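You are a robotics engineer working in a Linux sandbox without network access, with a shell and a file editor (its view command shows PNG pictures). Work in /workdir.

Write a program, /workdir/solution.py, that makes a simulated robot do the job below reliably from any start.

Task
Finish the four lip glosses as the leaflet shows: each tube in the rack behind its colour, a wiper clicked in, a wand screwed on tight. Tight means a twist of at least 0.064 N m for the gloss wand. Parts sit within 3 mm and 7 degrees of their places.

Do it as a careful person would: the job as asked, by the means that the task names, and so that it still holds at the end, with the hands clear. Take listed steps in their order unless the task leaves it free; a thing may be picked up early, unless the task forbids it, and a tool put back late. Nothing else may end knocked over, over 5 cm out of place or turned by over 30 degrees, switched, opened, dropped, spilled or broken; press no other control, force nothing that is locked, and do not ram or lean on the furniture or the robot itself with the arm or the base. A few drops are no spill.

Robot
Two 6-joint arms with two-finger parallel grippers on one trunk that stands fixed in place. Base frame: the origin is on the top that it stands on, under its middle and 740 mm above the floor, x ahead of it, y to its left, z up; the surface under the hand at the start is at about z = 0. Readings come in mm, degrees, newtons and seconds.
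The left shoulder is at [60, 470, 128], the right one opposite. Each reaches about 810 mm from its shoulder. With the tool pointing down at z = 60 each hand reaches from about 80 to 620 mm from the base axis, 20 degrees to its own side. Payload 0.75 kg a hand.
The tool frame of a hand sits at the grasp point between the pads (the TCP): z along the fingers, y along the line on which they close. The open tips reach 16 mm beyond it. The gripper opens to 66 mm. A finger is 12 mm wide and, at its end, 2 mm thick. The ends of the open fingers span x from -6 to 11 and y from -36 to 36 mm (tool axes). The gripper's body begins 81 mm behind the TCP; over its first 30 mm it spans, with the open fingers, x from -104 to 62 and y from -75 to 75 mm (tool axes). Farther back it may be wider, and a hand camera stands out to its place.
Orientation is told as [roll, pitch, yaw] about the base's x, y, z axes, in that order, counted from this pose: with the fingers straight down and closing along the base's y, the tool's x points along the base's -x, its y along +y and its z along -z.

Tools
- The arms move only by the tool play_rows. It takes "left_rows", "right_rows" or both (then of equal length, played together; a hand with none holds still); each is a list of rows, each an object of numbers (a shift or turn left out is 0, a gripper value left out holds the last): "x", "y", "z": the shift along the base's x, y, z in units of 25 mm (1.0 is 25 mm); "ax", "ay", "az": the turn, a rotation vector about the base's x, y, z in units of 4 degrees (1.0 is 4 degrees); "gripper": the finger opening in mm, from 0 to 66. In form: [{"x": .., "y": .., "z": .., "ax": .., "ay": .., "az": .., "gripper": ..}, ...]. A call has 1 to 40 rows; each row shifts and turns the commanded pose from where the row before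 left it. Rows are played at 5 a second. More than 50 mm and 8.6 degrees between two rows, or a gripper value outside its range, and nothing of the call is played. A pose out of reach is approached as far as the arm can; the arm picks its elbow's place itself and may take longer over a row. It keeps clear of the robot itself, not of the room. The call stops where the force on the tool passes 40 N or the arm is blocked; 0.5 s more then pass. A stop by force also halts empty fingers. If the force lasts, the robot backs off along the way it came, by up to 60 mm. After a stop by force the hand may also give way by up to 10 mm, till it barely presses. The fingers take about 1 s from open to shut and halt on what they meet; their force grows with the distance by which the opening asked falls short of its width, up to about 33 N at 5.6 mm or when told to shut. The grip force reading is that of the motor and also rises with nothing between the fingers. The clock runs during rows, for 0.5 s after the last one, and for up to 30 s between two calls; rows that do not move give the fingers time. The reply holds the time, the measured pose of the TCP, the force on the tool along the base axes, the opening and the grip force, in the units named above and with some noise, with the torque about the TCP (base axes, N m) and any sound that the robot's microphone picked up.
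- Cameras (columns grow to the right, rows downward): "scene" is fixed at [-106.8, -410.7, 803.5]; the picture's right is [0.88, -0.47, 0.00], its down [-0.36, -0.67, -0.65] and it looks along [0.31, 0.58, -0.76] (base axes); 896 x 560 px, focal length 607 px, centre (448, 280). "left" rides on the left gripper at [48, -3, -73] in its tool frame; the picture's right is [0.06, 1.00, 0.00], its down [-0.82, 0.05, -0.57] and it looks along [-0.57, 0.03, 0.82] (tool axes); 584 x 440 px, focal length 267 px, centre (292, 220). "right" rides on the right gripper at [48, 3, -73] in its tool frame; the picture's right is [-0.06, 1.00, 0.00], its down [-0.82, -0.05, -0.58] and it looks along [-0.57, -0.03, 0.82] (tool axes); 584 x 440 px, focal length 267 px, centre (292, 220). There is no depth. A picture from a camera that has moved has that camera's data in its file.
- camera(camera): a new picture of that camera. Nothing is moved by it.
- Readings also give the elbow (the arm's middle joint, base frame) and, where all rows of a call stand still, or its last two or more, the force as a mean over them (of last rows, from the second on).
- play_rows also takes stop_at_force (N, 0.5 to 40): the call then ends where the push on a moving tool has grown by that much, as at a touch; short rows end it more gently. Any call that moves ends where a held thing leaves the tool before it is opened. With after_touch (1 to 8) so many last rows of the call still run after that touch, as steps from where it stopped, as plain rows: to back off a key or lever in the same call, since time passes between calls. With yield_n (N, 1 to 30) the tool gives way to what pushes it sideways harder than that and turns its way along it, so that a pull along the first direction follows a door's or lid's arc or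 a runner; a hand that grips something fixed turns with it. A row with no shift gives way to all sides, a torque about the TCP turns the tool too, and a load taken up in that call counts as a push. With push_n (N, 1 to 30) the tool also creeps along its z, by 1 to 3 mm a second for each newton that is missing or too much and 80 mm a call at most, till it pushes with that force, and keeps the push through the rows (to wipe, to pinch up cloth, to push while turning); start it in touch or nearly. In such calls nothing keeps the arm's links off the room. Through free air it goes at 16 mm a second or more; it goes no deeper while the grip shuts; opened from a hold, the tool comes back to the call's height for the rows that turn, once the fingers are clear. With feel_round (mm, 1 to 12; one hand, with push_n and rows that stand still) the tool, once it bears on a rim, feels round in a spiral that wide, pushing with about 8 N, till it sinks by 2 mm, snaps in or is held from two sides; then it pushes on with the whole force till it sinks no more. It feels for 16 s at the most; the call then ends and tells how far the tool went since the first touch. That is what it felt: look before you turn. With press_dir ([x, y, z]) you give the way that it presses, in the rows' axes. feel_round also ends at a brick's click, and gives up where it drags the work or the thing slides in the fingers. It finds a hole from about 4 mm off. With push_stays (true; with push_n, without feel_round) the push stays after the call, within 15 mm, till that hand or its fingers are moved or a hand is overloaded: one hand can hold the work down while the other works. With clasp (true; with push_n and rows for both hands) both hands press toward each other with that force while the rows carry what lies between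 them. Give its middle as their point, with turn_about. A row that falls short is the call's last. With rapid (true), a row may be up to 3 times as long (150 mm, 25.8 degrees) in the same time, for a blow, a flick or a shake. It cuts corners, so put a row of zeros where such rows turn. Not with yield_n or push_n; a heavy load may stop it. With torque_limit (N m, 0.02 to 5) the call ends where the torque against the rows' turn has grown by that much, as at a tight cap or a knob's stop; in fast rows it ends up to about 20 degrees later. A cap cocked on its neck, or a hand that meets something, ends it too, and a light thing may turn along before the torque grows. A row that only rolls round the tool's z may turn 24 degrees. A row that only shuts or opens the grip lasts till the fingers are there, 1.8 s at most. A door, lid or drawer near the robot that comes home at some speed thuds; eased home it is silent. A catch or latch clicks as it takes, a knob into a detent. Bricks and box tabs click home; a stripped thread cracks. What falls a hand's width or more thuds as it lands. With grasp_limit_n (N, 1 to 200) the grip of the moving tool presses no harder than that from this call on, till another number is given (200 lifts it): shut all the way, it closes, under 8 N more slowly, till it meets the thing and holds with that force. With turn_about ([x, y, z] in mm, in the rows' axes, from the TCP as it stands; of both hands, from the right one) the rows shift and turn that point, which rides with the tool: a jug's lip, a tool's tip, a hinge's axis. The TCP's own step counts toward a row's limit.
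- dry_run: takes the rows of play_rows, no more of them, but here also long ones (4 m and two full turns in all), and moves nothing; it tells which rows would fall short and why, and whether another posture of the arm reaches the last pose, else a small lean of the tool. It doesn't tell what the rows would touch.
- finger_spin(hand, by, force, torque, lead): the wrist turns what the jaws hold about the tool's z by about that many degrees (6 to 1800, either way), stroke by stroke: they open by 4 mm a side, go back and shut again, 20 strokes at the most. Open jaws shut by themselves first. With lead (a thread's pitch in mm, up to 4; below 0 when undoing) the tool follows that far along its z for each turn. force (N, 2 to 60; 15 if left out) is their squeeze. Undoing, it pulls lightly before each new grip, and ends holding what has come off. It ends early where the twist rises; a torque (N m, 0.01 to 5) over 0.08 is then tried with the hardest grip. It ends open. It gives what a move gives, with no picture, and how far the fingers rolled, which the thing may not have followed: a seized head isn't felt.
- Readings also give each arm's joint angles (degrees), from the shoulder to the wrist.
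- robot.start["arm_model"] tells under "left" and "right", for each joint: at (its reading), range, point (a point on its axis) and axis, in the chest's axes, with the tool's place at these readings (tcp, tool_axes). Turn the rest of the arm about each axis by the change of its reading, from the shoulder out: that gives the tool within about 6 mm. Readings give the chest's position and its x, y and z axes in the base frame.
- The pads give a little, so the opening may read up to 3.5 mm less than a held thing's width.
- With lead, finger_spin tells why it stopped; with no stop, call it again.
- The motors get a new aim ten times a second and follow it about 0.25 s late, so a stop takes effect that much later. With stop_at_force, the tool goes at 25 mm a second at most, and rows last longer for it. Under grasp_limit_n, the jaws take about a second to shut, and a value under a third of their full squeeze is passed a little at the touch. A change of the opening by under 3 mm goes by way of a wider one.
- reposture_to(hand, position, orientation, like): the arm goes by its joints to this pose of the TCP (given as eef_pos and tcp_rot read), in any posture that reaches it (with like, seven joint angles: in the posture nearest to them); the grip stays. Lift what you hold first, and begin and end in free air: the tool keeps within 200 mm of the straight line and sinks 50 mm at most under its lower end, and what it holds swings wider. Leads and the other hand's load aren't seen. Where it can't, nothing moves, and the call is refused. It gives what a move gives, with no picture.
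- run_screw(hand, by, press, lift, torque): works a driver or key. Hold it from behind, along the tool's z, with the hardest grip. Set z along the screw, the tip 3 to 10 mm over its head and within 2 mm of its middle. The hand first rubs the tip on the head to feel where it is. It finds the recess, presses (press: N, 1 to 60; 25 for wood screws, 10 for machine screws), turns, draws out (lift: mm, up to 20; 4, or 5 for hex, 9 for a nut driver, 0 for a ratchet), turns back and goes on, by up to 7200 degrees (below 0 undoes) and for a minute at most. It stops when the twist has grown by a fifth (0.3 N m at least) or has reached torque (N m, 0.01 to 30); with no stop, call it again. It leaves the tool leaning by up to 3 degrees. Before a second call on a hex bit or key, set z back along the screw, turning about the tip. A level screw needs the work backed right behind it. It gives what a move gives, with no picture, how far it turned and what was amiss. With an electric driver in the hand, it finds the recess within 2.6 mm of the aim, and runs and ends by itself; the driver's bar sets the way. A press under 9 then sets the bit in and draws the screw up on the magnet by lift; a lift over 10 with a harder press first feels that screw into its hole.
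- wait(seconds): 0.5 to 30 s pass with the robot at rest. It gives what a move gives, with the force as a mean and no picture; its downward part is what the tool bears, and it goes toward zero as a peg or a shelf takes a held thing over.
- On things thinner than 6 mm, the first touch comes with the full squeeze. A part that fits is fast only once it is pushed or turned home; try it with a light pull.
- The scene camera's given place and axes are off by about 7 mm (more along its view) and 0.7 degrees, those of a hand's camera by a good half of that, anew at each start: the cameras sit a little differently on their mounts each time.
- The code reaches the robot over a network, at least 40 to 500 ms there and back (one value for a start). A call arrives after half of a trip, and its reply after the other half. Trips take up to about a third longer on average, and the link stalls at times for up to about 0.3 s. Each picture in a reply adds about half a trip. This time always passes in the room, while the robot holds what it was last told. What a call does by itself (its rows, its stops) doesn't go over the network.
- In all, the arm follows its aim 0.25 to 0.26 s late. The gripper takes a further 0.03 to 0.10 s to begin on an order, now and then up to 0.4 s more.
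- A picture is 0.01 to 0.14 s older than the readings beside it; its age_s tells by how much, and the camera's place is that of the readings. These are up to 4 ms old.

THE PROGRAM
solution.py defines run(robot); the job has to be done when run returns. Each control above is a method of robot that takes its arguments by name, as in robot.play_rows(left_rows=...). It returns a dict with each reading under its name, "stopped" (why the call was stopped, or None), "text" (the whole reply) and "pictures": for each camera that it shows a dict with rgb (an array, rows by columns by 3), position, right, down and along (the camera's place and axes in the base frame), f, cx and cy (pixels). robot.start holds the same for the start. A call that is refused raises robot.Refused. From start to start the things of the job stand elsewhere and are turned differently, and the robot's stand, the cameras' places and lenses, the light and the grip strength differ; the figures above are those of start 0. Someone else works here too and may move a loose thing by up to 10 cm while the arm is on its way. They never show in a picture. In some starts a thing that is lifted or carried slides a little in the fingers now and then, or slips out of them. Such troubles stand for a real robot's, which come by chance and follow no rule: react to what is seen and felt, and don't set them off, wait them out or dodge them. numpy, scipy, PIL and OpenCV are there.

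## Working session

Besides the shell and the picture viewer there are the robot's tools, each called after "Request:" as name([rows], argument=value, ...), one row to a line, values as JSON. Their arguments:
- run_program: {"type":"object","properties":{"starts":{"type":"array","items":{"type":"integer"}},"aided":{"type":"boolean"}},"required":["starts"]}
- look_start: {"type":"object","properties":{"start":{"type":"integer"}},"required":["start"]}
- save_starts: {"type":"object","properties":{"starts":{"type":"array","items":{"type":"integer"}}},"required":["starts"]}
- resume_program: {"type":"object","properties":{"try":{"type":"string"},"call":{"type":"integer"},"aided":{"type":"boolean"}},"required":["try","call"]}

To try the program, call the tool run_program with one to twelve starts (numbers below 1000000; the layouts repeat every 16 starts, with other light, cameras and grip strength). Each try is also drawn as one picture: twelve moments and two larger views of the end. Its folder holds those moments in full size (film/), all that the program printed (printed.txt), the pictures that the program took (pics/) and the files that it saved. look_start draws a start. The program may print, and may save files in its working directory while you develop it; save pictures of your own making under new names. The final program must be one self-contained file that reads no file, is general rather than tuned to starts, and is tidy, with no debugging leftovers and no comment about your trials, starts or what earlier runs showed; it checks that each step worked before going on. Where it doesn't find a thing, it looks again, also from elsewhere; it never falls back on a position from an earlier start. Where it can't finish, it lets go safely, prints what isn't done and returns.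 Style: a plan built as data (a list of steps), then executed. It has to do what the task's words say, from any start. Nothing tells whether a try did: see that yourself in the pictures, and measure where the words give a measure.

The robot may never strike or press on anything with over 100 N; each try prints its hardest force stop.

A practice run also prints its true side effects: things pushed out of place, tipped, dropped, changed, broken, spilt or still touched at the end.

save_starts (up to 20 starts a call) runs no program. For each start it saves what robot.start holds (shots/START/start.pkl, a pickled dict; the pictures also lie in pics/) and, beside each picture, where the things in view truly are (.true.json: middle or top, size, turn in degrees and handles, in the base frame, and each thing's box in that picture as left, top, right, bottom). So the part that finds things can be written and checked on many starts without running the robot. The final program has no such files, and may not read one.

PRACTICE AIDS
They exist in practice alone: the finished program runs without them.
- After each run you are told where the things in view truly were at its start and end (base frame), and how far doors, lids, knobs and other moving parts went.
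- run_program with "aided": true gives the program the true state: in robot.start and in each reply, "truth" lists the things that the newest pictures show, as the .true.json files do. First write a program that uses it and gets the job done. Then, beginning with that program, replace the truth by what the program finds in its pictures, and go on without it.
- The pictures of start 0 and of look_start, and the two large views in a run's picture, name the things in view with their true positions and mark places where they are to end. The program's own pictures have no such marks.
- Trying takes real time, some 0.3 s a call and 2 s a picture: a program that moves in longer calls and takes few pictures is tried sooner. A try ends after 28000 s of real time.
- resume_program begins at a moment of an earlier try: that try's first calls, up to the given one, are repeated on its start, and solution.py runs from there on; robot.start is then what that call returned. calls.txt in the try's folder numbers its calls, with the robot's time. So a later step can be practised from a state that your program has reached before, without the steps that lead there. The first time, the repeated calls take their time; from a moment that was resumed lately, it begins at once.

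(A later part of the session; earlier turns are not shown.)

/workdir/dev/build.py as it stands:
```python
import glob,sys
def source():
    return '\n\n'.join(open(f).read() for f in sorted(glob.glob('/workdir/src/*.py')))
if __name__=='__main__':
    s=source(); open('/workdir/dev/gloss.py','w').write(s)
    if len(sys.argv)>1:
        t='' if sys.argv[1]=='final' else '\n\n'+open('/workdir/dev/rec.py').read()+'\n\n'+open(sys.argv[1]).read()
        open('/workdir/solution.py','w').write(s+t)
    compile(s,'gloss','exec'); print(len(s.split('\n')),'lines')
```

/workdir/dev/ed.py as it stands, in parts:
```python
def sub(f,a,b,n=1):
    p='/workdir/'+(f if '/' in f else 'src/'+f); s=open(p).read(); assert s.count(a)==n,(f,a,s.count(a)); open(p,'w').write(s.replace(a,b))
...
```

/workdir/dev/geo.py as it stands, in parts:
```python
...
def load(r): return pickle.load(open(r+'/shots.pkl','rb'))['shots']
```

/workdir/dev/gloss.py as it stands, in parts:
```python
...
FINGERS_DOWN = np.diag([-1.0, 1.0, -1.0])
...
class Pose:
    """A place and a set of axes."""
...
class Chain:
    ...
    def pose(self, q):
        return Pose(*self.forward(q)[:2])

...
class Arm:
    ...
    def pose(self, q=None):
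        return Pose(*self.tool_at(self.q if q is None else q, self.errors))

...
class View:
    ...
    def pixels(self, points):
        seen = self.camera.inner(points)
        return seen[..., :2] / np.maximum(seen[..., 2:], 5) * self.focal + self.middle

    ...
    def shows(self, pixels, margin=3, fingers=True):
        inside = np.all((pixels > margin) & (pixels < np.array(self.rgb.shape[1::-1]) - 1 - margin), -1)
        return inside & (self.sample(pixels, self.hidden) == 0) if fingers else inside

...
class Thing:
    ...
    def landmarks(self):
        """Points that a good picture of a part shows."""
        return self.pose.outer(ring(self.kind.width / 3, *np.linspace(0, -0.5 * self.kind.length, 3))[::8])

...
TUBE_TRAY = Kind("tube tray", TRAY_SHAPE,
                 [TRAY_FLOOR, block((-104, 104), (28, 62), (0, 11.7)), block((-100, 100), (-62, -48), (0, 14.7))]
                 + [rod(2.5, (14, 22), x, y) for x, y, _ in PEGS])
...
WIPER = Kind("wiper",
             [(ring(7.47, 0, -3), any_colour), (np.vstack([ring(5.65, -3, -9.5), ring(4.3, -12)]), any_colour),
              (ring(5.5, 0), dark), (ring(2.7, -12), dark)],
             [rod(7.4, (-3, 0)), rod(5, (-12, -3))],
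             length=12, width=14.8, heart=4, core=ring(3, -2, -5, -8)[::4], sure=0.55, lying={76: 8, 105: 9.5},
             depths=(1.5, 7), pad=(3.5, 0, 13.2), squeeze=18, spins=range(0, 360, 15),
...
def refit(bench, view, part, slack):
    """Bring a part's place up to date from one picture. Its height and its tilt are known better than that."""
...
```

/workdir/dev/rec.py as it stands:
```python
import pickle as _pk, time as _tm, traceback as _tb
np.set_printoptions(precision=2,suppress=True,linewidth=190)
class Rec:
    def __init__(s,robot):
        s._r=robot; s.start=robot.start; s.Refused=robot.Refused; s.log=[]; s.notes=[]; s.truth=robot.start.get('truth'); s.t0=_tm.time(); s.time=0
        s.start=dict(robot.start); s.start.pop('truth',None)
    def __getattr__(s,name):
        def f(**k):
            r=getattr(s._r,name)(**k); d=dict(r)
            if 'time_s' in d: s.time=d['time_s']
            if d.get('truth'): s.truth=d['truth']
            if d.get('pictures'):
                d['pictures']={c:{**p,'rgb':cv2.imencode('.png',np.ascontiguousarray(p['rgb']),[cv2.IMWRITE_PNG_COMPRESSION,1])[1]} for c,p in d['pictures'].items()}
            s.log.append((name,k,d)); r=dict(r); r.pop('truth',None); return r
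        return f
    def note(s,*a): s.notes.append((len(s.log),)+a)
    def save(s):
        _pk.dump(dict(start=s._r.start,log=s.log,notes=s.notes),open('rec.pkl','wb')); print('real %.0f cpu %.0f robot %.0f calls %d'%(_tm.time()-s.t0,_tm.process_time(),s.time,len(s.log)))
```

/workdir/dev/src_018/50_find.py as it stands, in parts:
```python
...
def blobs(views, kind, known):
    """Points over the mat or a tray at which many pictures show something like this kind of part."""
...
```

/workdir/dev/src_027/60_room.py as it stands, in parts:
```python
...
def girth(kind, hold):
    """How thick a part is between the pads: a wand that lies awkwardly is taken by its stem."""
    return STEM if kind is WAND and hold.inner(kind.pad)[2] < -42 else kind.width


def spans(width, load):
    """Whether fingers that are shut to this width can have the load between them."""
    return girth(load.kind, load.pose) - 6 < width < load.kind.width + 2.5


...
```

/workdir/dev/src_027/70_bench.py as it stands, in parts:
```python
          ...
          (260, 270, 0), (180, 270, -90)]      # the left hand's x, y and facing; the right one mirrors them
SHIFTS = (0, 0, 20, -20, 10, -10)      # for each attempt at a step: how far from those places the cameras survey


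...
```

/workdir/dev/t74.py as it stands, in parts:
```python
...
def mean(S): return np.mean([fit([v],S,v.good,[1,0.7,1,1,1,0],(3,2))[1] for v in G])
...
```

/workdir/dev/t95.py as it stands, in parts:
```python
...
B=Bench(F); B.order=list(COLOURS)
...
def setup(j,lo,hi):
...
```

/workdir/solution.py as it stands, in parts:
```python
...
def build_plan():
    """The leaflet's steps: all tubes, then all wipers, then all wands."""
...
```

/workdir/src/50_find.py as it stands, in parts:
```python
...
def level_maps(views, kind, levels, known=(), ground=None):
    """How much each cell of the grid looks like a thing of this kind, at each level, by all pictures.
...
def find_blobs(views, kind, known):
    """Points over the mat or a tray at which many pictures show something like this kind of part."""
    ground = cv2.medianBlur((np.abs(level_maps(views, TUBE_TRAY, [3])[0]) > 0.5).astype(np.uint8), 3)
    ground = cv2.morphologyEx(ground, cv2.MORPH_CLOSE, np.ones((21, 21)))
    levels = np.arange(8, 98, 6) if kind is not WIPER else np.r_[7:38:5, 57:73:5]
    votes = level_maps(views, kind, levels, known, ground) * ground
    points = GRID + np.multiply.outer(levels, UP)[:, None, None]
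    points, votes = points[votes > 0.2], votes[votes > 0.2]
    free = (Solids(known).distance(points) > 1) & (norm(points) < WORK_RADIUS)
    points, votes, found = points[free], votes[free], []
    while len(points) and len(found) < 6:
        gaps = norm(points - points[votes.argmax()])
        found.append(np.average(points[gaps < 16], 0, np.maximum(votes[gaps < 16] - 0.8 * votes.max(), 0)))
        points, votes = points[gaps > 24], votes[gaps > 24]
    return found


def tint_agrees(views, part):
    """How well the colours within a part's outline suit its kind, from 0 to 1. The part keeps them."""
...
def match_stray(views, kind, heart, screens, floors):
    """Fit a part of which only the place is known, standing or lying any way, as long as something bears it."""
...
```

View /tmp/s.png

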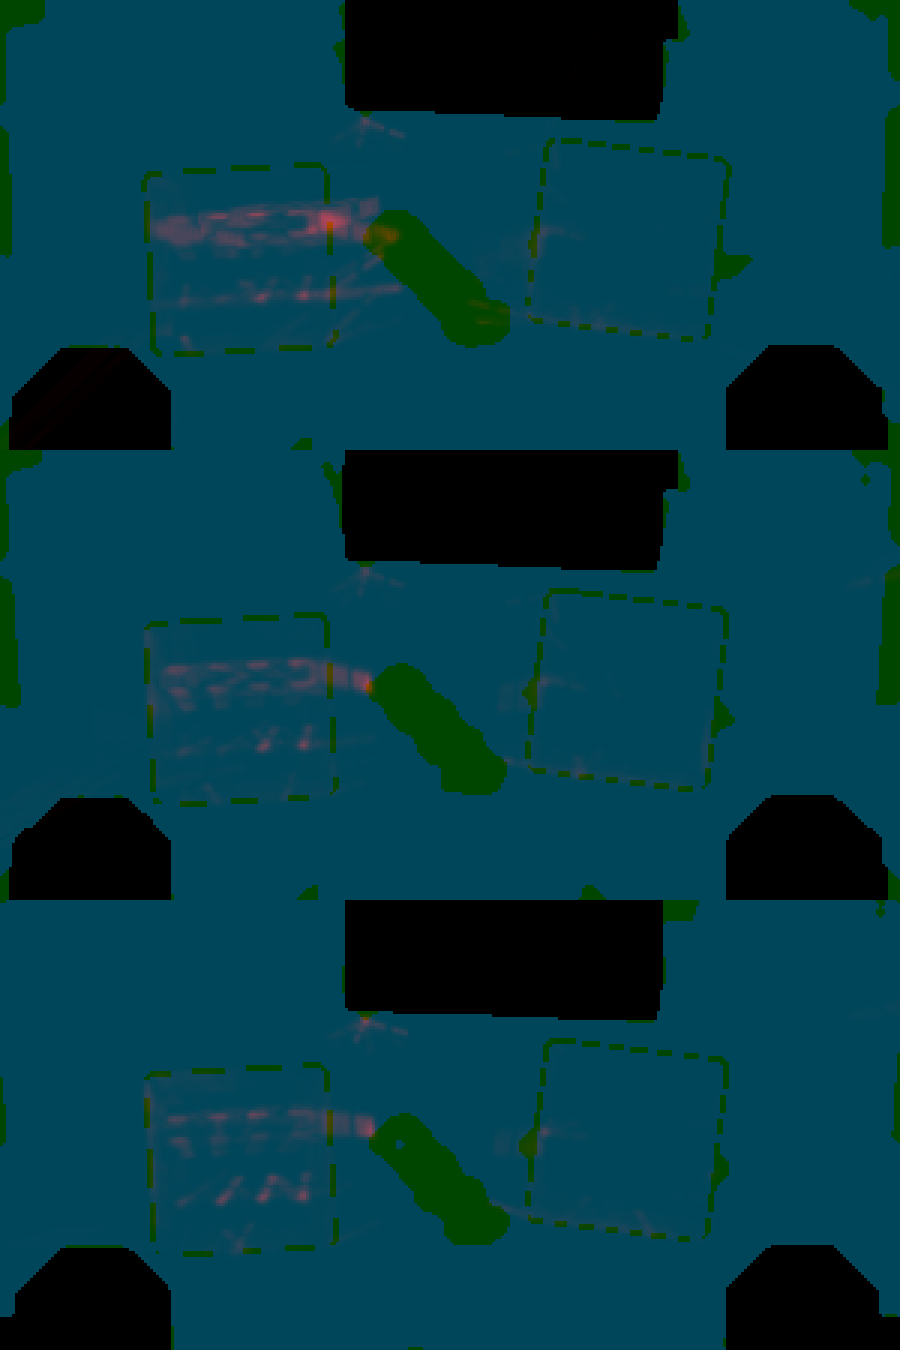

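```bash
cd /workdir/dev; export OMP_NUM_THREADS=1; python - <<'EOF'
from ed import *
sub('50_find.py','''    ground = cv2.medianBlur((np.abs(level_maps(views, TUBE_TRAY, [3])[0]) > 0.5).astype(np.uint8), 3)
''','''    surface = level_maps(views, TUBE_TRAY, [3])[0]
    ground = cv2.medianBlur((np.abs(surface) > 0.5).astype(np.uint8), 3)
''')
sub('50_find.py','''    votes = level_maps(views, kind, levels, known, ground) * ground
''','''    votes = level_maps(views, kind, levels, known, ground) * ground
    if kind is WIPER:      # unlike the trays, the mat has no bright edges of its own
        votes[levels < 15] *= 1 + (cv2.blur(surface, (15, 15)) < -0.25)
''')
sub('50_find.py','len(found) < 6','len(found) < (8 if kind is WIPER else 6)')
EOF
python build.py; cat > t96.py <<'EOF'
from t95 import *
import time
for j,(lo,hi) in enumerate(((2,54),(61,94),(129,162),(200,252),(261,294))):
    views=setup(j,lo,hi); t=time.time()
    print(j,[(b.round(),'%.2f'%B.match_stray(views,WIPER,b)[1]) for b in B.blobs(views,WIPER)],'%.0fs'%(time.time()-t))
setup(4,261,294)
for i,slack in ((304,4),(349,4),(351,2)):
    p=Thing(WIPER,Pose([100,121,0.3],FINGERS_DOWN)); p.stray=True; B.loose=[p]
    try: refit(B,V[i],p,slack); print(i,'ok',p.pose.place,tint_agrees([V[i]],p))
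    except Trouble as t: print(i,t)
p=Thing(WIPER,Pose([100,121,0.3],FINGERS_DOWN)); print(V[260].shows(V[260].pixels(p.landmarks())).mean())
EOF
(timeout 300 python t96.py > /tmp/o1.txt 2>&1 & timeout 300 python ev.py gloss 0/1 wiper > /tmp/ev0.txt 2>&1; wait); cat /tmp/o1.txt; awk '{print $4}' /tmp/ev0.txt | sort | uniq -c; grep -v " ok " /tmp/ev0.txt
```

```text
2036 lines
0 [(array([322., 157.,  15.]), '0.11'), (array([456., 111.,  12.]), '0.80'), (array([312., 181.,   8.]), '0.00'), (array([332., 256.,  11.]), '0.00'), (array([224., 193.,  11.]), '0.00'), (array([321., 138.,  36.]), '0.00'), (array([328., 307.,  11.]), '0.00'), (array([222., 249.,  13.]), '0.00')] 7s
1 [(array([305., 108.,  71.]), '0.44'), (array([456., 110.,  10.]), '0.75'), (array([225., 193.,  14.]), '0.00'), (array([223., 246.,  17.]), '0.00'), (array([317., 124.,  57.]), '0.00'), (array([334., 204.,  13.]), '0.00'), (array([324., 367.,  14.]), '0.00'), (array([332., 254.,  11.]), '0.00')] 7s
2 [(array([457., 111.,  10.]), '0.77'), (array([311., 104.,  71.]), '0.23'), (array([224., 194.,  13.]), '0.00'), (array([222., 247.,  15.]), '0.00'), (array([332., 260.,  12.]), '0.00'), (array([219., 301.,  13.]), '0.00'), (array([248., 234.,  72.]), '0.00'), (array([328., 306.,  14.]), '0.00')] 7s
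3 [(array([100., 123.,   8.]), '0.80'), (array([323., 161.,  11.]), '0.07'), (array([ 196., -108.,    8.]), '0.16'), (array([162., 354.,  66.]), '0.01'), (array([321., 142.,  32.]), '0.02'), (array([301.,  78.,  68.]), '0.27'), (array([332., 255.,  10.]), '0.00'), (array([309., 188.,   7.]), '0.00')] 8s
4 [(array([100., 123.,   8.]), '0.77'), (array([307., 106.,  71.]), '0.25'), (array([324., 367.,  16.]), '0.00'), (array([225., 193.,  13.]), '0.00'), (array([332., 260.,  15.]), '0.00'), (array([222., 247.,  14.]), '0.00'), (array([219., 301.,  14.]), '0.00'), (array([322., 120.,  57.]), '0.00')] 8s
304 ok [100.51 120.31   0.02] 1
349 ok [100.27 120.38  -0.  ] 1
351 ok [101.27 119.3   -0.7 ] 1
0.0
      3 none
     25 ok
 55 110:415 wiper none ['0.00', '0.09', '0.23'] 3s
 86 113:704 wiper none ['0.00'] 1s
108 117:395 wiper none ['0.00'] 1s
```

```bash
cd /workdir; cmp solution.py dev/solution_027_final.py && echo "solution.py is the proven file"; diff -r dev/src_027 src; ls runs | tail -4
```

```text
solution.py is the proven file
diff -r dev/src_027/50_find.py src/50_find.py
154c154,155
<     ground = cv2.medianBlur((np.abs(level_maps(views, TUBE_TRAY, [3])[0]) > 0.5).astype(np.uint8), 3)
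---
>     surface = level_maps(views, TUBE_TRAY, [3])[0]
>     ground = cv2.medianBlur((np.abs(surface) > 0.5).astype(np.uint8), 3)
157a159,160
>     if kind is WIPER:      # unlike the trays, the mat has no bright edges of its own
>         votes[levels < 15] *= 1 + (cv2.blur(surface, (15, 15)) < -0.25)
162c165
<     while len(points) and len(found) < 6:
---
>     while len(points) and len(found) < (8 if kind is WIPER else 6):
173c176
<         suits = np.abs(share(green, rgb)) < 0.045
---
>         suits = np.abs(share(green, rgb) - 0.01) < 0.055      # in shade it takes on some of the mat's green
227c230,231
<         return part, score * (0.85 if part.pose.axis[2] < -0.5 else 1)
---
>         doubtful = part.pose.axis[2] < -0.5 and not (kind is WIPER and score > 0.75)      # on its head, yet not plainly
>         return part, score * (0.85 if doubtful else 1)
diff -r dev/src_027/80_carry.py src/80_carry.py
27c27,29
<     holds += [(6, hold_of(kind, 75, 5, roll)) for roll in (90, -90) if kind is WIPER]      # by its two ends
---
>     if kind is WIPER:      # also by its two ends, or from beyond its narrow end
>         holds += [(6, hold_of(kind, 75, 5, roll)) for roll in (90, -90)]
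>         holds += [(14, hold_of(kind, lean, 7)) for lean in (150, -150, 165, -165, 180)]
72c74,76
<     refit(bench, bench.look_from_near(arm, above, part.landmarks(), 15, [part]), part, 4)
---
>     view = bench.look_from_near(arm, above, part.landmarks(), 15, [part])
>     if view.shows(view.pixels(part.landmarks())).mean() > 0.3:      # else it shows only from lower down
>         refit(bench, view, part, 4)
225a230
>     poses += [Pose(spot, FINGERS_DOWN) for spot in spots if kind is WIPER]      # on its flange
236c241
<     return lying if pose.axis[2] < 0 else pose
---
>     return lying if -0.9 < pose.axis[2] < 0 else pose
284c289
<     for strays_only, bearable in ((True, EASY), (False, np.inf)):
---
>     for strays_only, bearable in ((True, EASY), (False, np.inf), (False, np.inf)):
292c297
<         if grasp.cost <= EASY:
---
>         if grasp.cost < bearable:
028_start182
028_start183
031_start172
032_start172
```

```bash
cd /workdir/dev; python build.py trace_wiper.py
```

```text
2036 lines
```

Request:
resume_program(try="028_start172", call=380, aided=true)

```text
start 172: the program ran to its end; ended at 2254 s after 614 calls; force stops 0; side effects: none; picture: runs/033_start172/film.png
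truly, at the start (base frame, mm): filling rack middle [248.0, 13.0, 14.0], turned 45.0 degrees; pink gloss tube middle [322.0, 252.0, 35.0], turned -87.0 degrees; orange gloss tube middle [316.0, 360.0, 35.0], turned -87.0 degrees; red gloss tube middle [324.0, 198.0, 35.0], turned -87.0 degrees; purple gloss tube middle [319.0, 306.0, 35.0], turned -87.0 degrees; white wiper middle [216.0, 355.0, 21.0], turned 93.0 degrees; gloss wand middle [290.0, -156.0, 52.0], turned 83.0 degrees; white wiper middle [233.0, 281.0, 12.0], turned 19.0 degrees; gloss wand middle [284.0, -209.0, 52.0], turned 83.0 degrees; white wiper middle [222.0, 247.0, 21.0], turned 93.0 degrees; gloss wand middle [277.0, -263.0, 52.0], turned 83.0 degrees; white wiper middle [225.0, 193.0, 21.0], turned 93.0 degrees; gloss wand middle [270.0, -317.0, 52.0], turned 83.0 degrees; wand tray middle [300.0, -239.0, 28.0], turned -97.0 degrees; gloss leaflet middle [559.0, -73.0, 133.0], turned -92.0 degrees; tube tray middle [275.0, 277.0, 11.0], turned -87.0 degrees
truly, at the end (base frame, mm): filling rack middle [248.0, 13.0, 14.0], turned 45.0 degrees; pink gloss tube middle [187.0, -36.0, 35.0], turned -135.0 degrees; orange gloss tube middle [224.0, 1.0, 35.0], turned -135.0 degrees; red gloss tube middle [260.0, 37.0, 35.0], turned -45.0 degrees; purple gloss tube middle [297.0, 75.0, 35.0], turned -135.0 degrees; white wiper middle [260.0, 37.0, 62.0], turned 60.0 degrees; gloss wand middle [290.0, -156.0, 52.0], turned 83.0 degrees; white wiper middle [297.0, 75.0, 62.0], turned 119.0 degrees; gloss wand middle [284.0, -209.0, 52.0], turned 83.0 degrees; white wiper middle [224.0, 1.0, 62.0], turned 73.0 degrees; gloss wand middle [277.0, -263.0, 52.0], turned 83.0 degrees; white wiper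 middle [187.0, -36.0, 62.0], turned 76.0 degrees; gloss wand middle [270.0, -317.0, 52.0], turned 83.0 degrees; tube tray middle [275.0, 277.0, 11.0], turned -87.0 degrees; wand tray middle [300.0, -239.0, 28.0], turned -97.0 degrees
purple, set a wiper in the neck: no wiper for the purple gloss is in the pictures
purple, set a wiper in the neck: the fingers shut to 8.8 mm, not on the wiper
purple, set a wiper in the neck: no hand can bring a wiper to the purple pocket
purple, set a wiper in the neck: no hand can bring a wiper to the purple pocket
purple, set a wiper in the neck: the wiper does not go into its place
All four glosses are finished.
real 2197 cpu 247 robot 2254 calls 614
```

```bash
cd /workdir; cp dev/solution_027_final.py solution.py; r=$(ls -d runs/*_start172 | tail -1); echo $r; grep -v "^                " $r/trace.txt | grep -v "match_stray" | cut -c1-200 | tail -90
```

```text
runs/033_start172
 415   1879     match -> view414 <tube  [292.4  74.3  63.1] ax[-0.    0.02  1.  ] err[-4.5 -0.2 -1.4] tilt0> 0.70
 415   1879   see_seat -> P[292.4  74.3  68.1][-0. -0.  1.]
 423   1891     settle -> [ 0.5 -0.1 -0.4 -0.2  0.  -0.3]
 424   1892   let_in -> False off [-0.3 -1.5  9.2]
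 427   1896     check_load -> P[ 1.1  0.8 18.4][-0.87 -0.01 -0.48]
 427   1896     see_rack -> P[244.4  12.9  -0.8][-0. -0.  1.]
 427   1896     match -> view426 <tube  [292.1  73.7  62.7] ax[0.   0.02 1.  ] err[-5.  -0.8 -1.8] tilt0> 0.66
 427   1896   see_seat -> P[292.1  73.7  67.8][-0. -0.  1.]
 432   1904     settle -> [-0.   0.   0.5  0.1 -0.1  0.1]
 434   1907   let_in -> False off [-0.4 -0.3  5.3]
 437   1910     check_load -> P[ 1.3  0.8 18. ][-0.84 -0.01 -0.54]
 437   1910     see_rack -> P[244.6  13.1  -0.5][-0. -0.  1.]
 437   1910     match -> view436 <tube  [292.2  73.5  62.9] ax[0.   0.02 1.  ] err[-4.9 -1.  -1.6] tilt0> 0.72
 437   1910   see_seat -> P[292.2  73.5  68.2][-0. -0.  1.]
 441   1917     settle -> [-0.   0.1 -0.7 -0.1 -0.1  0.2]
 443   1920   let_in -> False off [ 0.3 -1.4  4.3]
 446   1923     check_load -> P[ 1.1  0.7 18.4][-0.85 -0.01 -0.52]
 446   1923     see_rack -> P[244.7  13.3  -0.5][-0. -0.  1.]
 446   1923     match -> view445 <tube  [292.2  73.5  62.9] ax[0.01 0.02 1.  ] err[-5.  -1.  -1.6] tilt0> 0.68
 446   1923   see_seat -> P[292.2  73.5  68.2][-0. -0.  1.]
 450   1930     settle -> [ 0.  -0.2 -0.6  0.1 -0.2  0.2]
 452   1933   let_in -> False off [ 1.1 -2.3  4.4]
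 455   1936     check_load -> P[ 0.9  0.8 18.8][-0.85 -0.01 -0.53]
 455   1936     see_rack -> P[244.7  13.1  -0.6][-0. -0.  1.]
 455   1936     match -> view454 <tube  [292.3  73.4  62.8] ax[0.01 0.02 1.  ] err[-4.8 -1.  -1.7] tilt0> 0.69
 455   1936   see_seat -> P[292.3  73.4  68.1][-0. -0.  1.]
 459   1943     settle -> [-0.4 -0.4  0.6 -0.1  0.5 -0.2]
 461   1946   let_in -> False off [-0.5 -0.2  4.4]
 464   1949     check_load -> P[ 1.   0.8 18.8][-0.86 -0.01 -0.52]
 464   1949     see_rack -> P[244.4  13.3  -0.6][-0. -0.  1.]
 464   1949     match -> view463 <tube  [292.   73.6  62.9] ax[0.01 0.02 1.  ] err[-5.2 -0.9 -1.6] tilt0> 0.71
 464   1949   see_seat -> P[292.   73.6  68.1][-0. -0.  1.]
 471   1960     settle -> [ 0.3  0.1  0.4  0.1 -0.2 -0. ]
 474   1964   let_in -> False off [ 0.  -0.9  4.3]
 477   1968     check_load -> P[ 1.   0.8 18.7][-0.84 -0.01 -0.54]
 477   1968     see_rack -> P[244.5  13.1  -0.7][-0. -0.  1.]
 477   1968     match -> view476 <tube  [292.1  73.5  62.7] ax[0.01 0.02 1.  ] err[-5.1 -1.  -1.8] tilt0> 0.71
 477   1968   see_seat -> P[292.1  73.5  67.9][-0. -0.  1.]
 489   1985     settle -> [-0.5 -1.1  1.   0.3 -0.4  0.3]
 491   1988   let_in -> False off [-0.2 -0.7  4.4]
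 494   1991     check_load -> P[ 0.8  0.8 19.2][-0.84 -0.01 -0.54]
 494   1991     see_rack -> P[244.7  12.9  -0.9][-0. -0.  1.]
 494   1991     match -> view493 <tube  [292.2  73.4  62.6] ax[0.01 0.02 1.  ] err[-5.  -1.2 -1.9] tilt0> 0.68
 494   1991   see_seat -> P[292.2  73.4  67.8][-0. -0.  1.]
 506   2008     settle -> [ 0.7 -0.7  1.1 -0.1  0.1 -0.3]
 507   2010   let_in -> False off [-1.  -0.4  8.2]
 510   2013     check_load -> P[ 0.7  0.8 19.5][-0.84 -0.01 -0.54]
 510   2013     see_rack -> P[244.6  13.2  -0.7][-0. -0.  1.]
 510   2013     match -> view509 <tube  [292.1  73.6  62.7] ax[0.01 0.02 1.  ] err[-5.1 -0.9 -1.8] tilt0> 0.69
 510   2013   see_seat -> P[292.1  73.6  68. ][-0. -0.  1.]
 514   2020     settle -> [ 0.5  0.   0.1 -0.1 -0.2  0.1]
 517   2025   let_in -> False off [ 0.2 -0.9  3.8]
 517   2025   let_go  left
 518   2026     grip -> (0, 18): 14.8
 518   2026     set_down  left
 521   2053       check_load -> P[ 0.7  0.8 19.3][-0.84 -0.01 -0.54]
 525   2061         settle -> [-0.1  0.2  0.4  0.   0.1  0. ]
 528   2065       let_in -> True off [-0.3 -0.1 -0.5]
 529   2066       grip -> (24.8,): 24.7
 530   2070     release -> <wiper  [ 54.5 196.9   6.9] ax[-0.84 -0.48  0.25] err[-20.5  -3.2  -0.6] tilt68>
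 530   2070 mount RAISED Trouble('the wiper does not go into its place')
 530   2070 survey  5
 563   2139   examine  wiper [ 57.8 198.9   5.9]
 577   2185   examine -> 6 views, last loose <wiper  [ 81.4 199.1   7.9] ax[ 0.79 -0.49  0.37] err[-3.3 -1.  -0.4] tilt68>
 577   2185 survey -> 
 577   2185 mount  wiper purple
 577   2185   choose_grasp -> cost 11.1 left <wiper  [ 81.4 199.1   7.9] ax[ 0.79 -0.49  0.37] err[-3.3 -1.  -0.4] tilt68> lean 30 spin 345 n11 open 26
 577   2185   take  cost 11.1 left <wiper  [ 81.4 199.1   7.9] ax[ 0.79 -0.49  0.37] err[-3.3 -1.  -0.4] tilt68> lean 30 spin 345 n11 open 26
 579   2198     match -> view578 <wiper  [ 81.8 198.7  10. ] ax[ 0.8  -0.47  0.38] err[-3.  -1.4  1.7] tilt68> 0.63
 581   2201     match -> view580 <wiper  [ 81.  199.3   9.3] ax[ 0.8  -0.46  0.38] err[-3.8 -1.   1. ] tilt68> 0.50
 581   2201     settle -> [-1.2  0.7 -1.3 -0.3  0.   0.9]
 583   2204     settle -> [-0.2  0.  -0.6 -0.   0.1 -0.3]
 584   2206     grip -> (0, 18): 14.0
 585   2210   find_seat  left purple
 587   2213     check_load -> P[ 1.1  0.2 13.3][-0.53 -0.   -0.85]
 587   2213     see_rack -> P[245.5  13.7  -0.8][-0. -0.  1.]
 589   2215     check_load -> P[ 0.8  0.3 14. ][-0.52 -0.   -0.85]
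 589   2215     see_rack -> P[245.7  13.6  -1.1][-0. -0.  1.]
 589   2215     match -> view588 <tube  [293.5  74.9  62.6] ax[0.01 0.   1.  ] err[-3.7  0.9 -1.9] tilt0> 0.51
 589   2215   see_seat -> P[293.5  74.9  67.6][-0. -0.  1.]
 598   2228     settle -> [-0.3 -0.2  0.   0.3  0.4  0.1]
 601   2232   let_in -> True off [-0.5  0.6  0.7]
 602   2234     grip -> (24.8,): 24.9
 603   2236   release -> <wiper  [293.3  75.   68.3] ax[-0.  0.  1.] err[-2.7  0.  -0.7] tilt0>
 605   2237   match -> view604 <wiper  [293.4  74.9  68.4] ax[0. 0. 1.] err[-2.6 -0.1 -0.6] tilt0> 0.88
 605   2237 click  wiper purple
 607   2240   see_rack -> P[247.3  11.7  -5. ][-0.    0.01  1.  ]
 607   2240   match -> view606 <wiper  [293.3  75.   68.4] ax[0. 0. 1.] err[-2.7 -0.  -0.6] tilt0> 0.90
 611   2247   settle -> [ 0.1  0.4 -0.4 -0.1  0.  -0. ]
 612   2248   call -> left STOP None f[2.7, -5.0, 9.3] heard snap
```

```bash
cd /workdir; r=runs/033_start172; grep -v "^                " $r/trace.txt | grep -v "match -> view[0-9]* <tube\|see_rack\|settle" | awk '$1<416' | grep -v "match -> view8 " | cut -c1-190 | head -150
```

```text
   2      0 survey  0
  54    882   match_stray -> [<wiper  [326.  162.5  13.4] ax[-0.17  0.99  0.  ] err[-136.    48.5    4.4] tilt135> 0.14]
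  54    882   match_stray -> [<wiper  [321.7 149.9  26.5] ax[-0.05  0.91  0.41] err[ 62.  107.4 -37.9] tilt0> 0.00]
  54    882   match_stray -> [<wiper  [324.6 253.7  13.4] ax[-0.61 -0.72  0.32] err[-134.7  150.     2.5] tilt135> 0.00]
  54    882   match_stray -> [<wiper  [301.4  83.6  67.8] ax[-0.25  0.95  0.2 ] err[42.9 40.9  4.6] tilt0> 0.26]
  54    882   match_stray -> [<wiper  [223.9 190.9   9.8] ax[-0.5  -0.53 -0.68] err[-33.1 157.1 -48.1] tilt0> 0.00]
  54    882   match_stray -> [<wiper  [330.  206.   10.2] ax[-0.79 -0.2  -0.58] err[-128.3   99.2    4.7] tilt135> 0.00]
  54    882   match_stray -> [<wiper  [224.4 252.1   6.7] ax[-0.25 -0.14 -0.96] err[-34.1 216.  -49.5] tilt0> 0.00]
  54    882   match_stray -> [<wiper  [325.5 310.6  11. ] ax[-0.77  0.01 -0.64] err[-132.8  202.5    5.8] tilt135> 0.00]
  54    882   match_stray -> [<wiper  [282.2  98.3  33.4] ax[-0.68  0.63 -0.37] err[ 26.3  57.5 -26.3] tilt0> 0.47]
  54    882   match_stray -> [<wiper  [254.4  53.9  18.5] ax[-0.22  0.02 -0.98] err[ -4.3  16.8 -37.6] tilt0> 0.42]
  54    882   match_stray -> [<wiper  [163.1 -44.2  11.3] ax[ 0.65 -0.76 -0.01] err[-27.8  -3.6 -50.6] tilt0> 0.16]
  54    882   match_stray -> [<wiper  [246.7  55.6  34.6] ax[-0.71  0.66  0.27] err[ -9.1  14.7 -29.1] tilt0> 0.38]
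  54    882   match_stray -> [<wiper  [211.2  19.6  34.6] ax[-0.69  0.67  0.27] err[ -8.7  14.5 -29.1] tilt0> 0.31]
  54    882   match_stray -> [<wiper  [286.7  87.   37.6] ax[ 0.46 -0.88  0.11] err[ 23.9  55.3 -25.1] tilt0> 0.36]
  54    882   match_stray -> [<wiper  [177.  -15.1  34.6] ax[-0.71  0.65  0.27] err[ -5.8  17.  -29. ] tilt0> 0.38]
  54    882   match_stray -> [<wiper  [164.5 -49.9  39.3] ax[-0.65 -0.75  0.13] err[-18.6  -9.4 -23.4] tilt0> 0.41]
  54    882   examine  wiper [284.9  95.8  34.9]
  61    932     match_stray -> [<wiper  [284.3  98.3  34. ] ax[-0.69  0.69 -0.2 ] err[ 28.4  57.2 -26.8] tilt0> 0.39]
  61    932   examine -> 3 views, last loose <wand  [ 288.1 -154.6   91.3] ax[0. 0. 1.] err[-1.9  1.4  0.3] tilt0>
  61    932   examine  wiper [255.3  53.8  22.4]
  67    946     match_stray -> [<wiper  [254.6  49.4  30.3] ax[ 0.44 -0.87 -0.22] err[ -8.1  17.6 -30.3] tilt0> 0.32]
  67    946   examine -> 3 views, last loose <wand  [ 288.1 -154.6   91.3] ax[0. 0. 1.] err[-1.9  1.4  0.3] tilt0>
  67    946   examine  wiper [167.1 -46.9  38.8]
  75    974     match_stray -> [<wiper  [158.3 -45.6  32.8] ax[-0.7  -0.71 -0.11] err[-24.5  -5.3 -28.6] tilt0> 0.38]
  75    974   examine -> 3 views, last loose <wand  [ 288.1 -154.6   91.3] ax[0. 0. 1.] err[-1.9  1.4  0.3] tilt0>
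  75    974   examine  wiper [249.5  53.   33.5]
  82   1000     match_stray -> [<wiper  [253.3  49.1  33.4] ax[ 0.66 -0.73  0.18] err[-10.6  16.5 -29.7] tilt0> 0.38]
  82   1000   examine -> 3 views, last loose <wand  [ 288.1 -154.6   91.3] ax[0. 0. 1.] err[-1.9  1.4  0.3] tilt0>
  82   1000   examine  wiper [179.8 -17.7  33.5]
  90   1030     match_stray -> [<wiper  [179.6 -25.9  32.1] ax[ 0.78 -0.63  0.01] err[-12.1  13.9 -29.9] tilt0> 0.38]
  90   1030   examine -> 3 views, last loose <wand  [ 288.1 -154.6   91.3] ax[0. 0. 1.] err[-1.9  1.4  0.3] tilt0>
  90   1030 survey -> 
  90   1030 mount  wiper purple
  90   1030   choose_grasp RAISED Trouble('no wiper for the purple gloss is in the pictures')
  90   1030 mount RAISED Trouble('no wiper for the purple gloss is in the pictures')
  90   1030 survey  1
 125   1115   match_stray -> [<wiper  [301.3 104.   66.4] ax[-0.51 -0.74  0.44] err[44.3 71.4  1.8] tilt0> 0.07]
 125   1115   match_stray -> [<wiper  [455.8 108.9   6.3] ax[-0.91 -0.1  -0.4 ] err[-1.7  1.5 -0.3] tilt135> 0.73]
 125   1115   match_stray -> [<wiper  [224.3 191.7   8.5] ax[-0.45 -0.32 -0.83] err[-33.  156.6 -48.5] tilt0> 0.00]
 125   1115   match_stray -> [<wiper  [223.1 249.4   7.5] ax[-0.3  -0.28 -0.91] err[-35.1 214.1 -49. ] tilt0> 0.00]
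 125   1115   match_stray -> [<wiper  [331.8 205.    9. ] ax[-0.6  -0.24 -0.77] err[-127.6   98.4    4.6] tilt135> 0.00]
 125   1115   match_stray -> [<wiper  [314.1 115.7  61.5] ax[-0.15 -0.86 -0.49] err[55.  83.8  2.4] tilt0> 0.00]
 125   1115   match_stray -> [<wiper  [328.8 260.4   8.6] ax[-0.6  -0.14 -0.79] err[-130.6  153.3    4.4] tilt135> 0.00]
 125   1115   match_stray -> [<wiper  [321.4 305.2  18. ] ax[-0.86 -0.49 -0.17] err[-136.4  200.1   10. ] tilt135> 0.00]
 125   1115   examine  wiper [459.5 109.3   7.9]
 132   1144     match_stray -> [<wiper  [464.  109.4   4.9] ax[ 0.69 -0.04 -0.72] err[-3.2  1.6  0.2] tilt135> 0.76]
 132   1144   examine -> 3 views, last loose <wiper  [464.  109.4   4.9] ax[ 0.69 -0.04 -0.72] err[-3.2  1.6  0.2] tilt135>
 132   1144 survey -> 
 132   1144 mount  wiper purple
 132   1144     take  cost 40.0 left <wiper  [464.  109.4   4.9] ax[ 0.69 -0.04 -0.72] err[-3.2  1.6  0.2] tilt135> lean 180 spin 0 n13 open 26
 134   1174       match -> view133 <wiper  [462.3 109.6   7.3] ax[ 0.69 -0.04 -0.72] err[-4.9  1.8  2.6] tilt135> 0.94
 136   1177       match -> view135 <wiper  [463.3 109.6   6. ] ax[ 0.69 -0.04 -0.72] err[-3.9  1.8  1.4] tilt135> 0.75
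 142   1186       grip -> (0, 18): 8.8
 143   1187       grip -> (25.8,): 26.1
 143   1187     take RAISED Trouble('the fingers shut to 8.8 mm, not on the wiper')
 143   1187   choose_grasp RAISED Trouble('the fingers shut to 8.8 mm, not on the wiper')
 143   1187 mount RAISED Trouble('the fingers shut to 8.8 mm, not on the wiper')
 143   1187 survey  2
 177   1265   examine  wiper [460.5 109.8   8.9]
 184   1284     match_stray -> [<wiper  [461.1 109.5   9.4] ax[-0.8   0.01  0.6 ] err[ 2.9  1.5 -3.2] tilt135> 0.78]
 184   1284   examine -> 3 views, last loose <wiper  [461.1 109.5   9.4] ax[-0.8   0.01  0.6 ] err[ 2.9  1.5 -3.2] tilt135>
 184   1284 survey -> 
 184   1284 mount  wiper purple
 184   1284   choose_grasp RAISED Trouble('no hand can bring a wiper to the purple pocket')
 184   1284 mount RAISED Trouble('no hand can bring a wiper to the purple pocket')
 184   1284 survey  3
 236   1447   examine  wiper [464.3 109.5   7. ]
 242   1461     match_stray -> [<wiper  [461.1 109.3  10.1] ax[-0.71  0.    0.7 ] err[ 2.4  1.3 -3.1] tilt135> 0.79]
 242   1461   examine -> 3 views, last loose <wiper  [461.1 109.3  10.1] ax[-0.71  0.    0.7 ] err[ 2.4  1.3 -3.1] tilt135>
 242   1461 survey -> 
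 242   1461 mount  wiper purple
 242   1461   choose_grasp RAISED Trouble('no hand can bring a wiper to the purple pocket')
 242   1461 mount RAISED Trouble('no hand can bring a wiper to the purple pocket')
 242   1461 survey  4
 275   1566   examine  wiper [463.9 109.3   7.3]
 283   1593     match_stray -> [<wiper  [463.7 109.2   5. ] ax[ 0.69 -0.02 -0.72] err[-3.4  1.3  0.3] tilt135> 0.80]
 283   1593   examine -> 3 views, last loose <wiper  [463.7 109.2   5. ] ax[ 0.69 -0.02 -0.72] err[-3.4  1.3  0.3] tilt135>
 283   1593 survey -> 
 283   1593 mount  wiper purple
 283   1593     take  cost 37.5 left <wiper  [463.7 109.2   5. ] ax[ 0.69 -0.02 -0.72] err[-3.4  1.3  0.3] tilt135> lean 180 spin 0 n13 open 26
 285   1619       match -> view284 <wiper  [462.  108.8   7.3] ax[ 0.69 -0.02 -0.72] err[-5.2  0.9  2.6] tilt135> 0.95
 287   1621       match -> view286 <wiper  [462.8 109.1   6.1] ax[ 0.69 -0.02 -0.72] err[-4.4  1.2  1.4] tilt135> 0.76
 293   1631       grip -> (0, 18): 8.9
 296   1637     let_go  left
 297   1638       grip -> (0, 18): 8.9
 297   1638       set_down  left
 299   1643         check_load -> P[ 3.9  0.  22.6][0.03 0.01 1.  ]
 306   1654         let_in -> True off [ 0.   0.1 -0.7]
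 307   1656         grip -> (24.8,): 24.8
 308   1659       release -> <wiper  [ 99.6 120.5  -0.7] ax[ 0. -0. -1.] err[-3.4 -0.5 -0.7] tilt180>
 308   1659     examine  wiper [ 99.6 120.5   3.3]
 315   1680       match_stray -> [<wiper  [100.3 119.8   0.3] ax[ 0.05 -0.06 -1.  ] err[-3.  -0.8  0.3] tilt180> 0.85]
 315   1680     examine -> 3 views, last loose <wiper  [100.3 119.8   0.3] ax[ 0.05 -0.06 -1.  ] err[-3.  -0.8  0.3] tilt180>
 315   1680     take  cost 9.0 right <wiper  [100.3 119.8   0.3] ax[ 0.05 -0.06 -1.  ] err[-3.  -0.8  0.3] tilt180> lean -135 spin 225 n11 open 26
 318   1693       match -> view317 <wiper  [101.2 119.2  -0.2] ax[ 0.05 -0.06 -1.  ] err[-2.1 -1.5 -0.2] tilt180> 0.80
 320   1695       match -> view319 <wiper  [100.7 119.7  -1.8] ax[ 0.05 -0.06 -1.  ] err[-2.6 -0.9 -1.8] tilt180> 0.55
 324   1702       grip -> (0, 18): 13.8
 325   1706     let_go  right
 326   1707       grip -> (0, 18): 13.8
 326   1707       set_down  right
 328   1719         check_load -> P[ 8.5 -0.2 18.7][0.83 0.   0.56]
 335   1731         let_in -> True off [ 0.3  0.5 -0.9]
 336   1732         grip -> (24.8,): 24.7
 337   1735       release -> <wiper  [ 55.1 123.5   9.2] ax[-0.84  0.48 -0.26] err[-5.8  7.6  4.8] tilt68>
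 337   1735     examine  wiper [ 58.5 121.6  10.2]
 345   1767       match_stray -> [<wiper  [ 58.3 114.8   7.9] ax[-0.83  0.41  0.38] err[-2.7 -0.7 -0.4] tilt68> 0.68]
 345   1767     examine -> 3 views, last loose <wiper  [ 58.3 114.8   7.9] ax[-0.83  0.41  0.38] err[-2.7 -0.7 -0.4] tilt68>
 345   1767   choose_grasp -> cost 13.1 left <wiper  [ 58.3 114.8   7.9] ax[-0.83  0.41  0.38] err[-2.7 -0.7 -0.4] tilt68> lean 55 spin 15 n11 open 26
 345   1767   take  cost 13.1 left <wiper  [ 58.3 114.8   7.9] ax[-0.83  0.41  0.38] err[-2.7 -0.7 -0.4] tilt68> lean 55 spin 15 n11 open 26
 348   1780     match -> view347 <wiper  [ 58.  114.9   5.4] ax[-0.83  0.41  0.38] err[-3.  -0.5 -2.8] tilt68> 0.76
 350   1782     match -> view349 <wiper  [ 57.6 114.9   4.4] ax[-0.82  0.42  0.38] err[-3.5 -0.6 -3.9] tilt68> 0.79
 363   1801     grip -> (0, 18): 14.2
 364   1804   find_seat  left purple
 366   1808     check_load -> P[ 3.   0.5 12.8][-0.83  0.   -0.56]
 368   1811     check_load -> P[ 2.6  0.7 13.9][-0.8  -0.   -0.59]
 368   1811   see_seat -> P[292.8  74.3  67.8][-0. -0.  1.]
 373   1819   let_in -> False off [ 1.4 -1.5  5.3]
 376   1822     check_load -> P[ 2.5  0.5 14.2][-0.8  -0.01 -0.6 ]
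 376   1822   see_seat -> P[292.5  74.   67.7][-0. -0.  1.]
 382   1832   let_in -> False off [-0.3 -0.9  5. ]
 385   1835     check_load -> P[ 2.8  0.4 16. ][-0.84 -0.   -0.55]
 385   1835   see_seat -> P[292.3  73.8  67.8][-0. -0.  1.]
 393   1848   let_in -> False off [ 0.9 -0.9  4.6]
 396   1851     check_load -> P[ 1.5  0.6 17.5][-0.86 -0.   -0.51]
 396   1851   see_seat -> P[292.3  73.7  67.9][-0. -0.  1.]
 403   1862   let_in -> False off [ 0.3 -1.1  5.4]
 406   1866     check_load -> P[ 1.1  0.8 18.3][-0.87 -0.01 -0.49]
 406   1866   see_seat -> P[292.2  73.9  68. ][-0. -0.  1.]
 412   1875   let_in -> False off [-0.4 -0.7  4.8]
 415   1879     check_load -> P[ 1.2  0.8 18.1][-0.84 -0.01 -0.53]
 415   1879   see_seat -> P[292.4  74.3  68.1][-0. -0.  1.]
```

```bash
cd /workdir/dev; export OMP_NUM_THREADS=1; python - <<'EOF'
from ed import *
sub('60_room.py','''    return girth(load.kind, load.pose) - 6 < width < load.kind.width + 2.5
''','''    short = 8 if load.kind is WIPER else 6      # the pads give, and a wiper may be held by its narrow end
    return girth(load.kind, load.pose) - short < width < load.kind.width + 2.5
''')
sub('70_bench.py','''SHIFTS = (0, 0, 20, -20, 10, -10)      # for each attempt at a step: how far from those places the cameras survey
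''','''SHIFTS = (0, 0, 20, -20, 10, -10, 15, -15)      # for each attempt at a step: how far from there the cameras survey
''')
EOF
python build.py final; cp ../solution.py solution_034_final.py; cp -r ../src src_034; timeout 60 python lint.py | grep -v "undefined top" | head; awk 'length>120' ../solution.py | wc -l; grep -n "open(\|truth\|pickle\|print(" ../solution.py; cd ..; python -c "import solution; print(len(solution.build_plan()),'steps')"; rm -rf __pycache__
```

```text
2037 lines
unused ['run']
long []
0
2025:            print(f"{step.colour}, {step.text}: {trouble}")
2031:            print(f"parking the {arm.name} arm: {trouble}")
2034:        print(f"Not done: {step.colour}, {step.text}")
2036:        print("All four glosses are finished.")
20 steps
```

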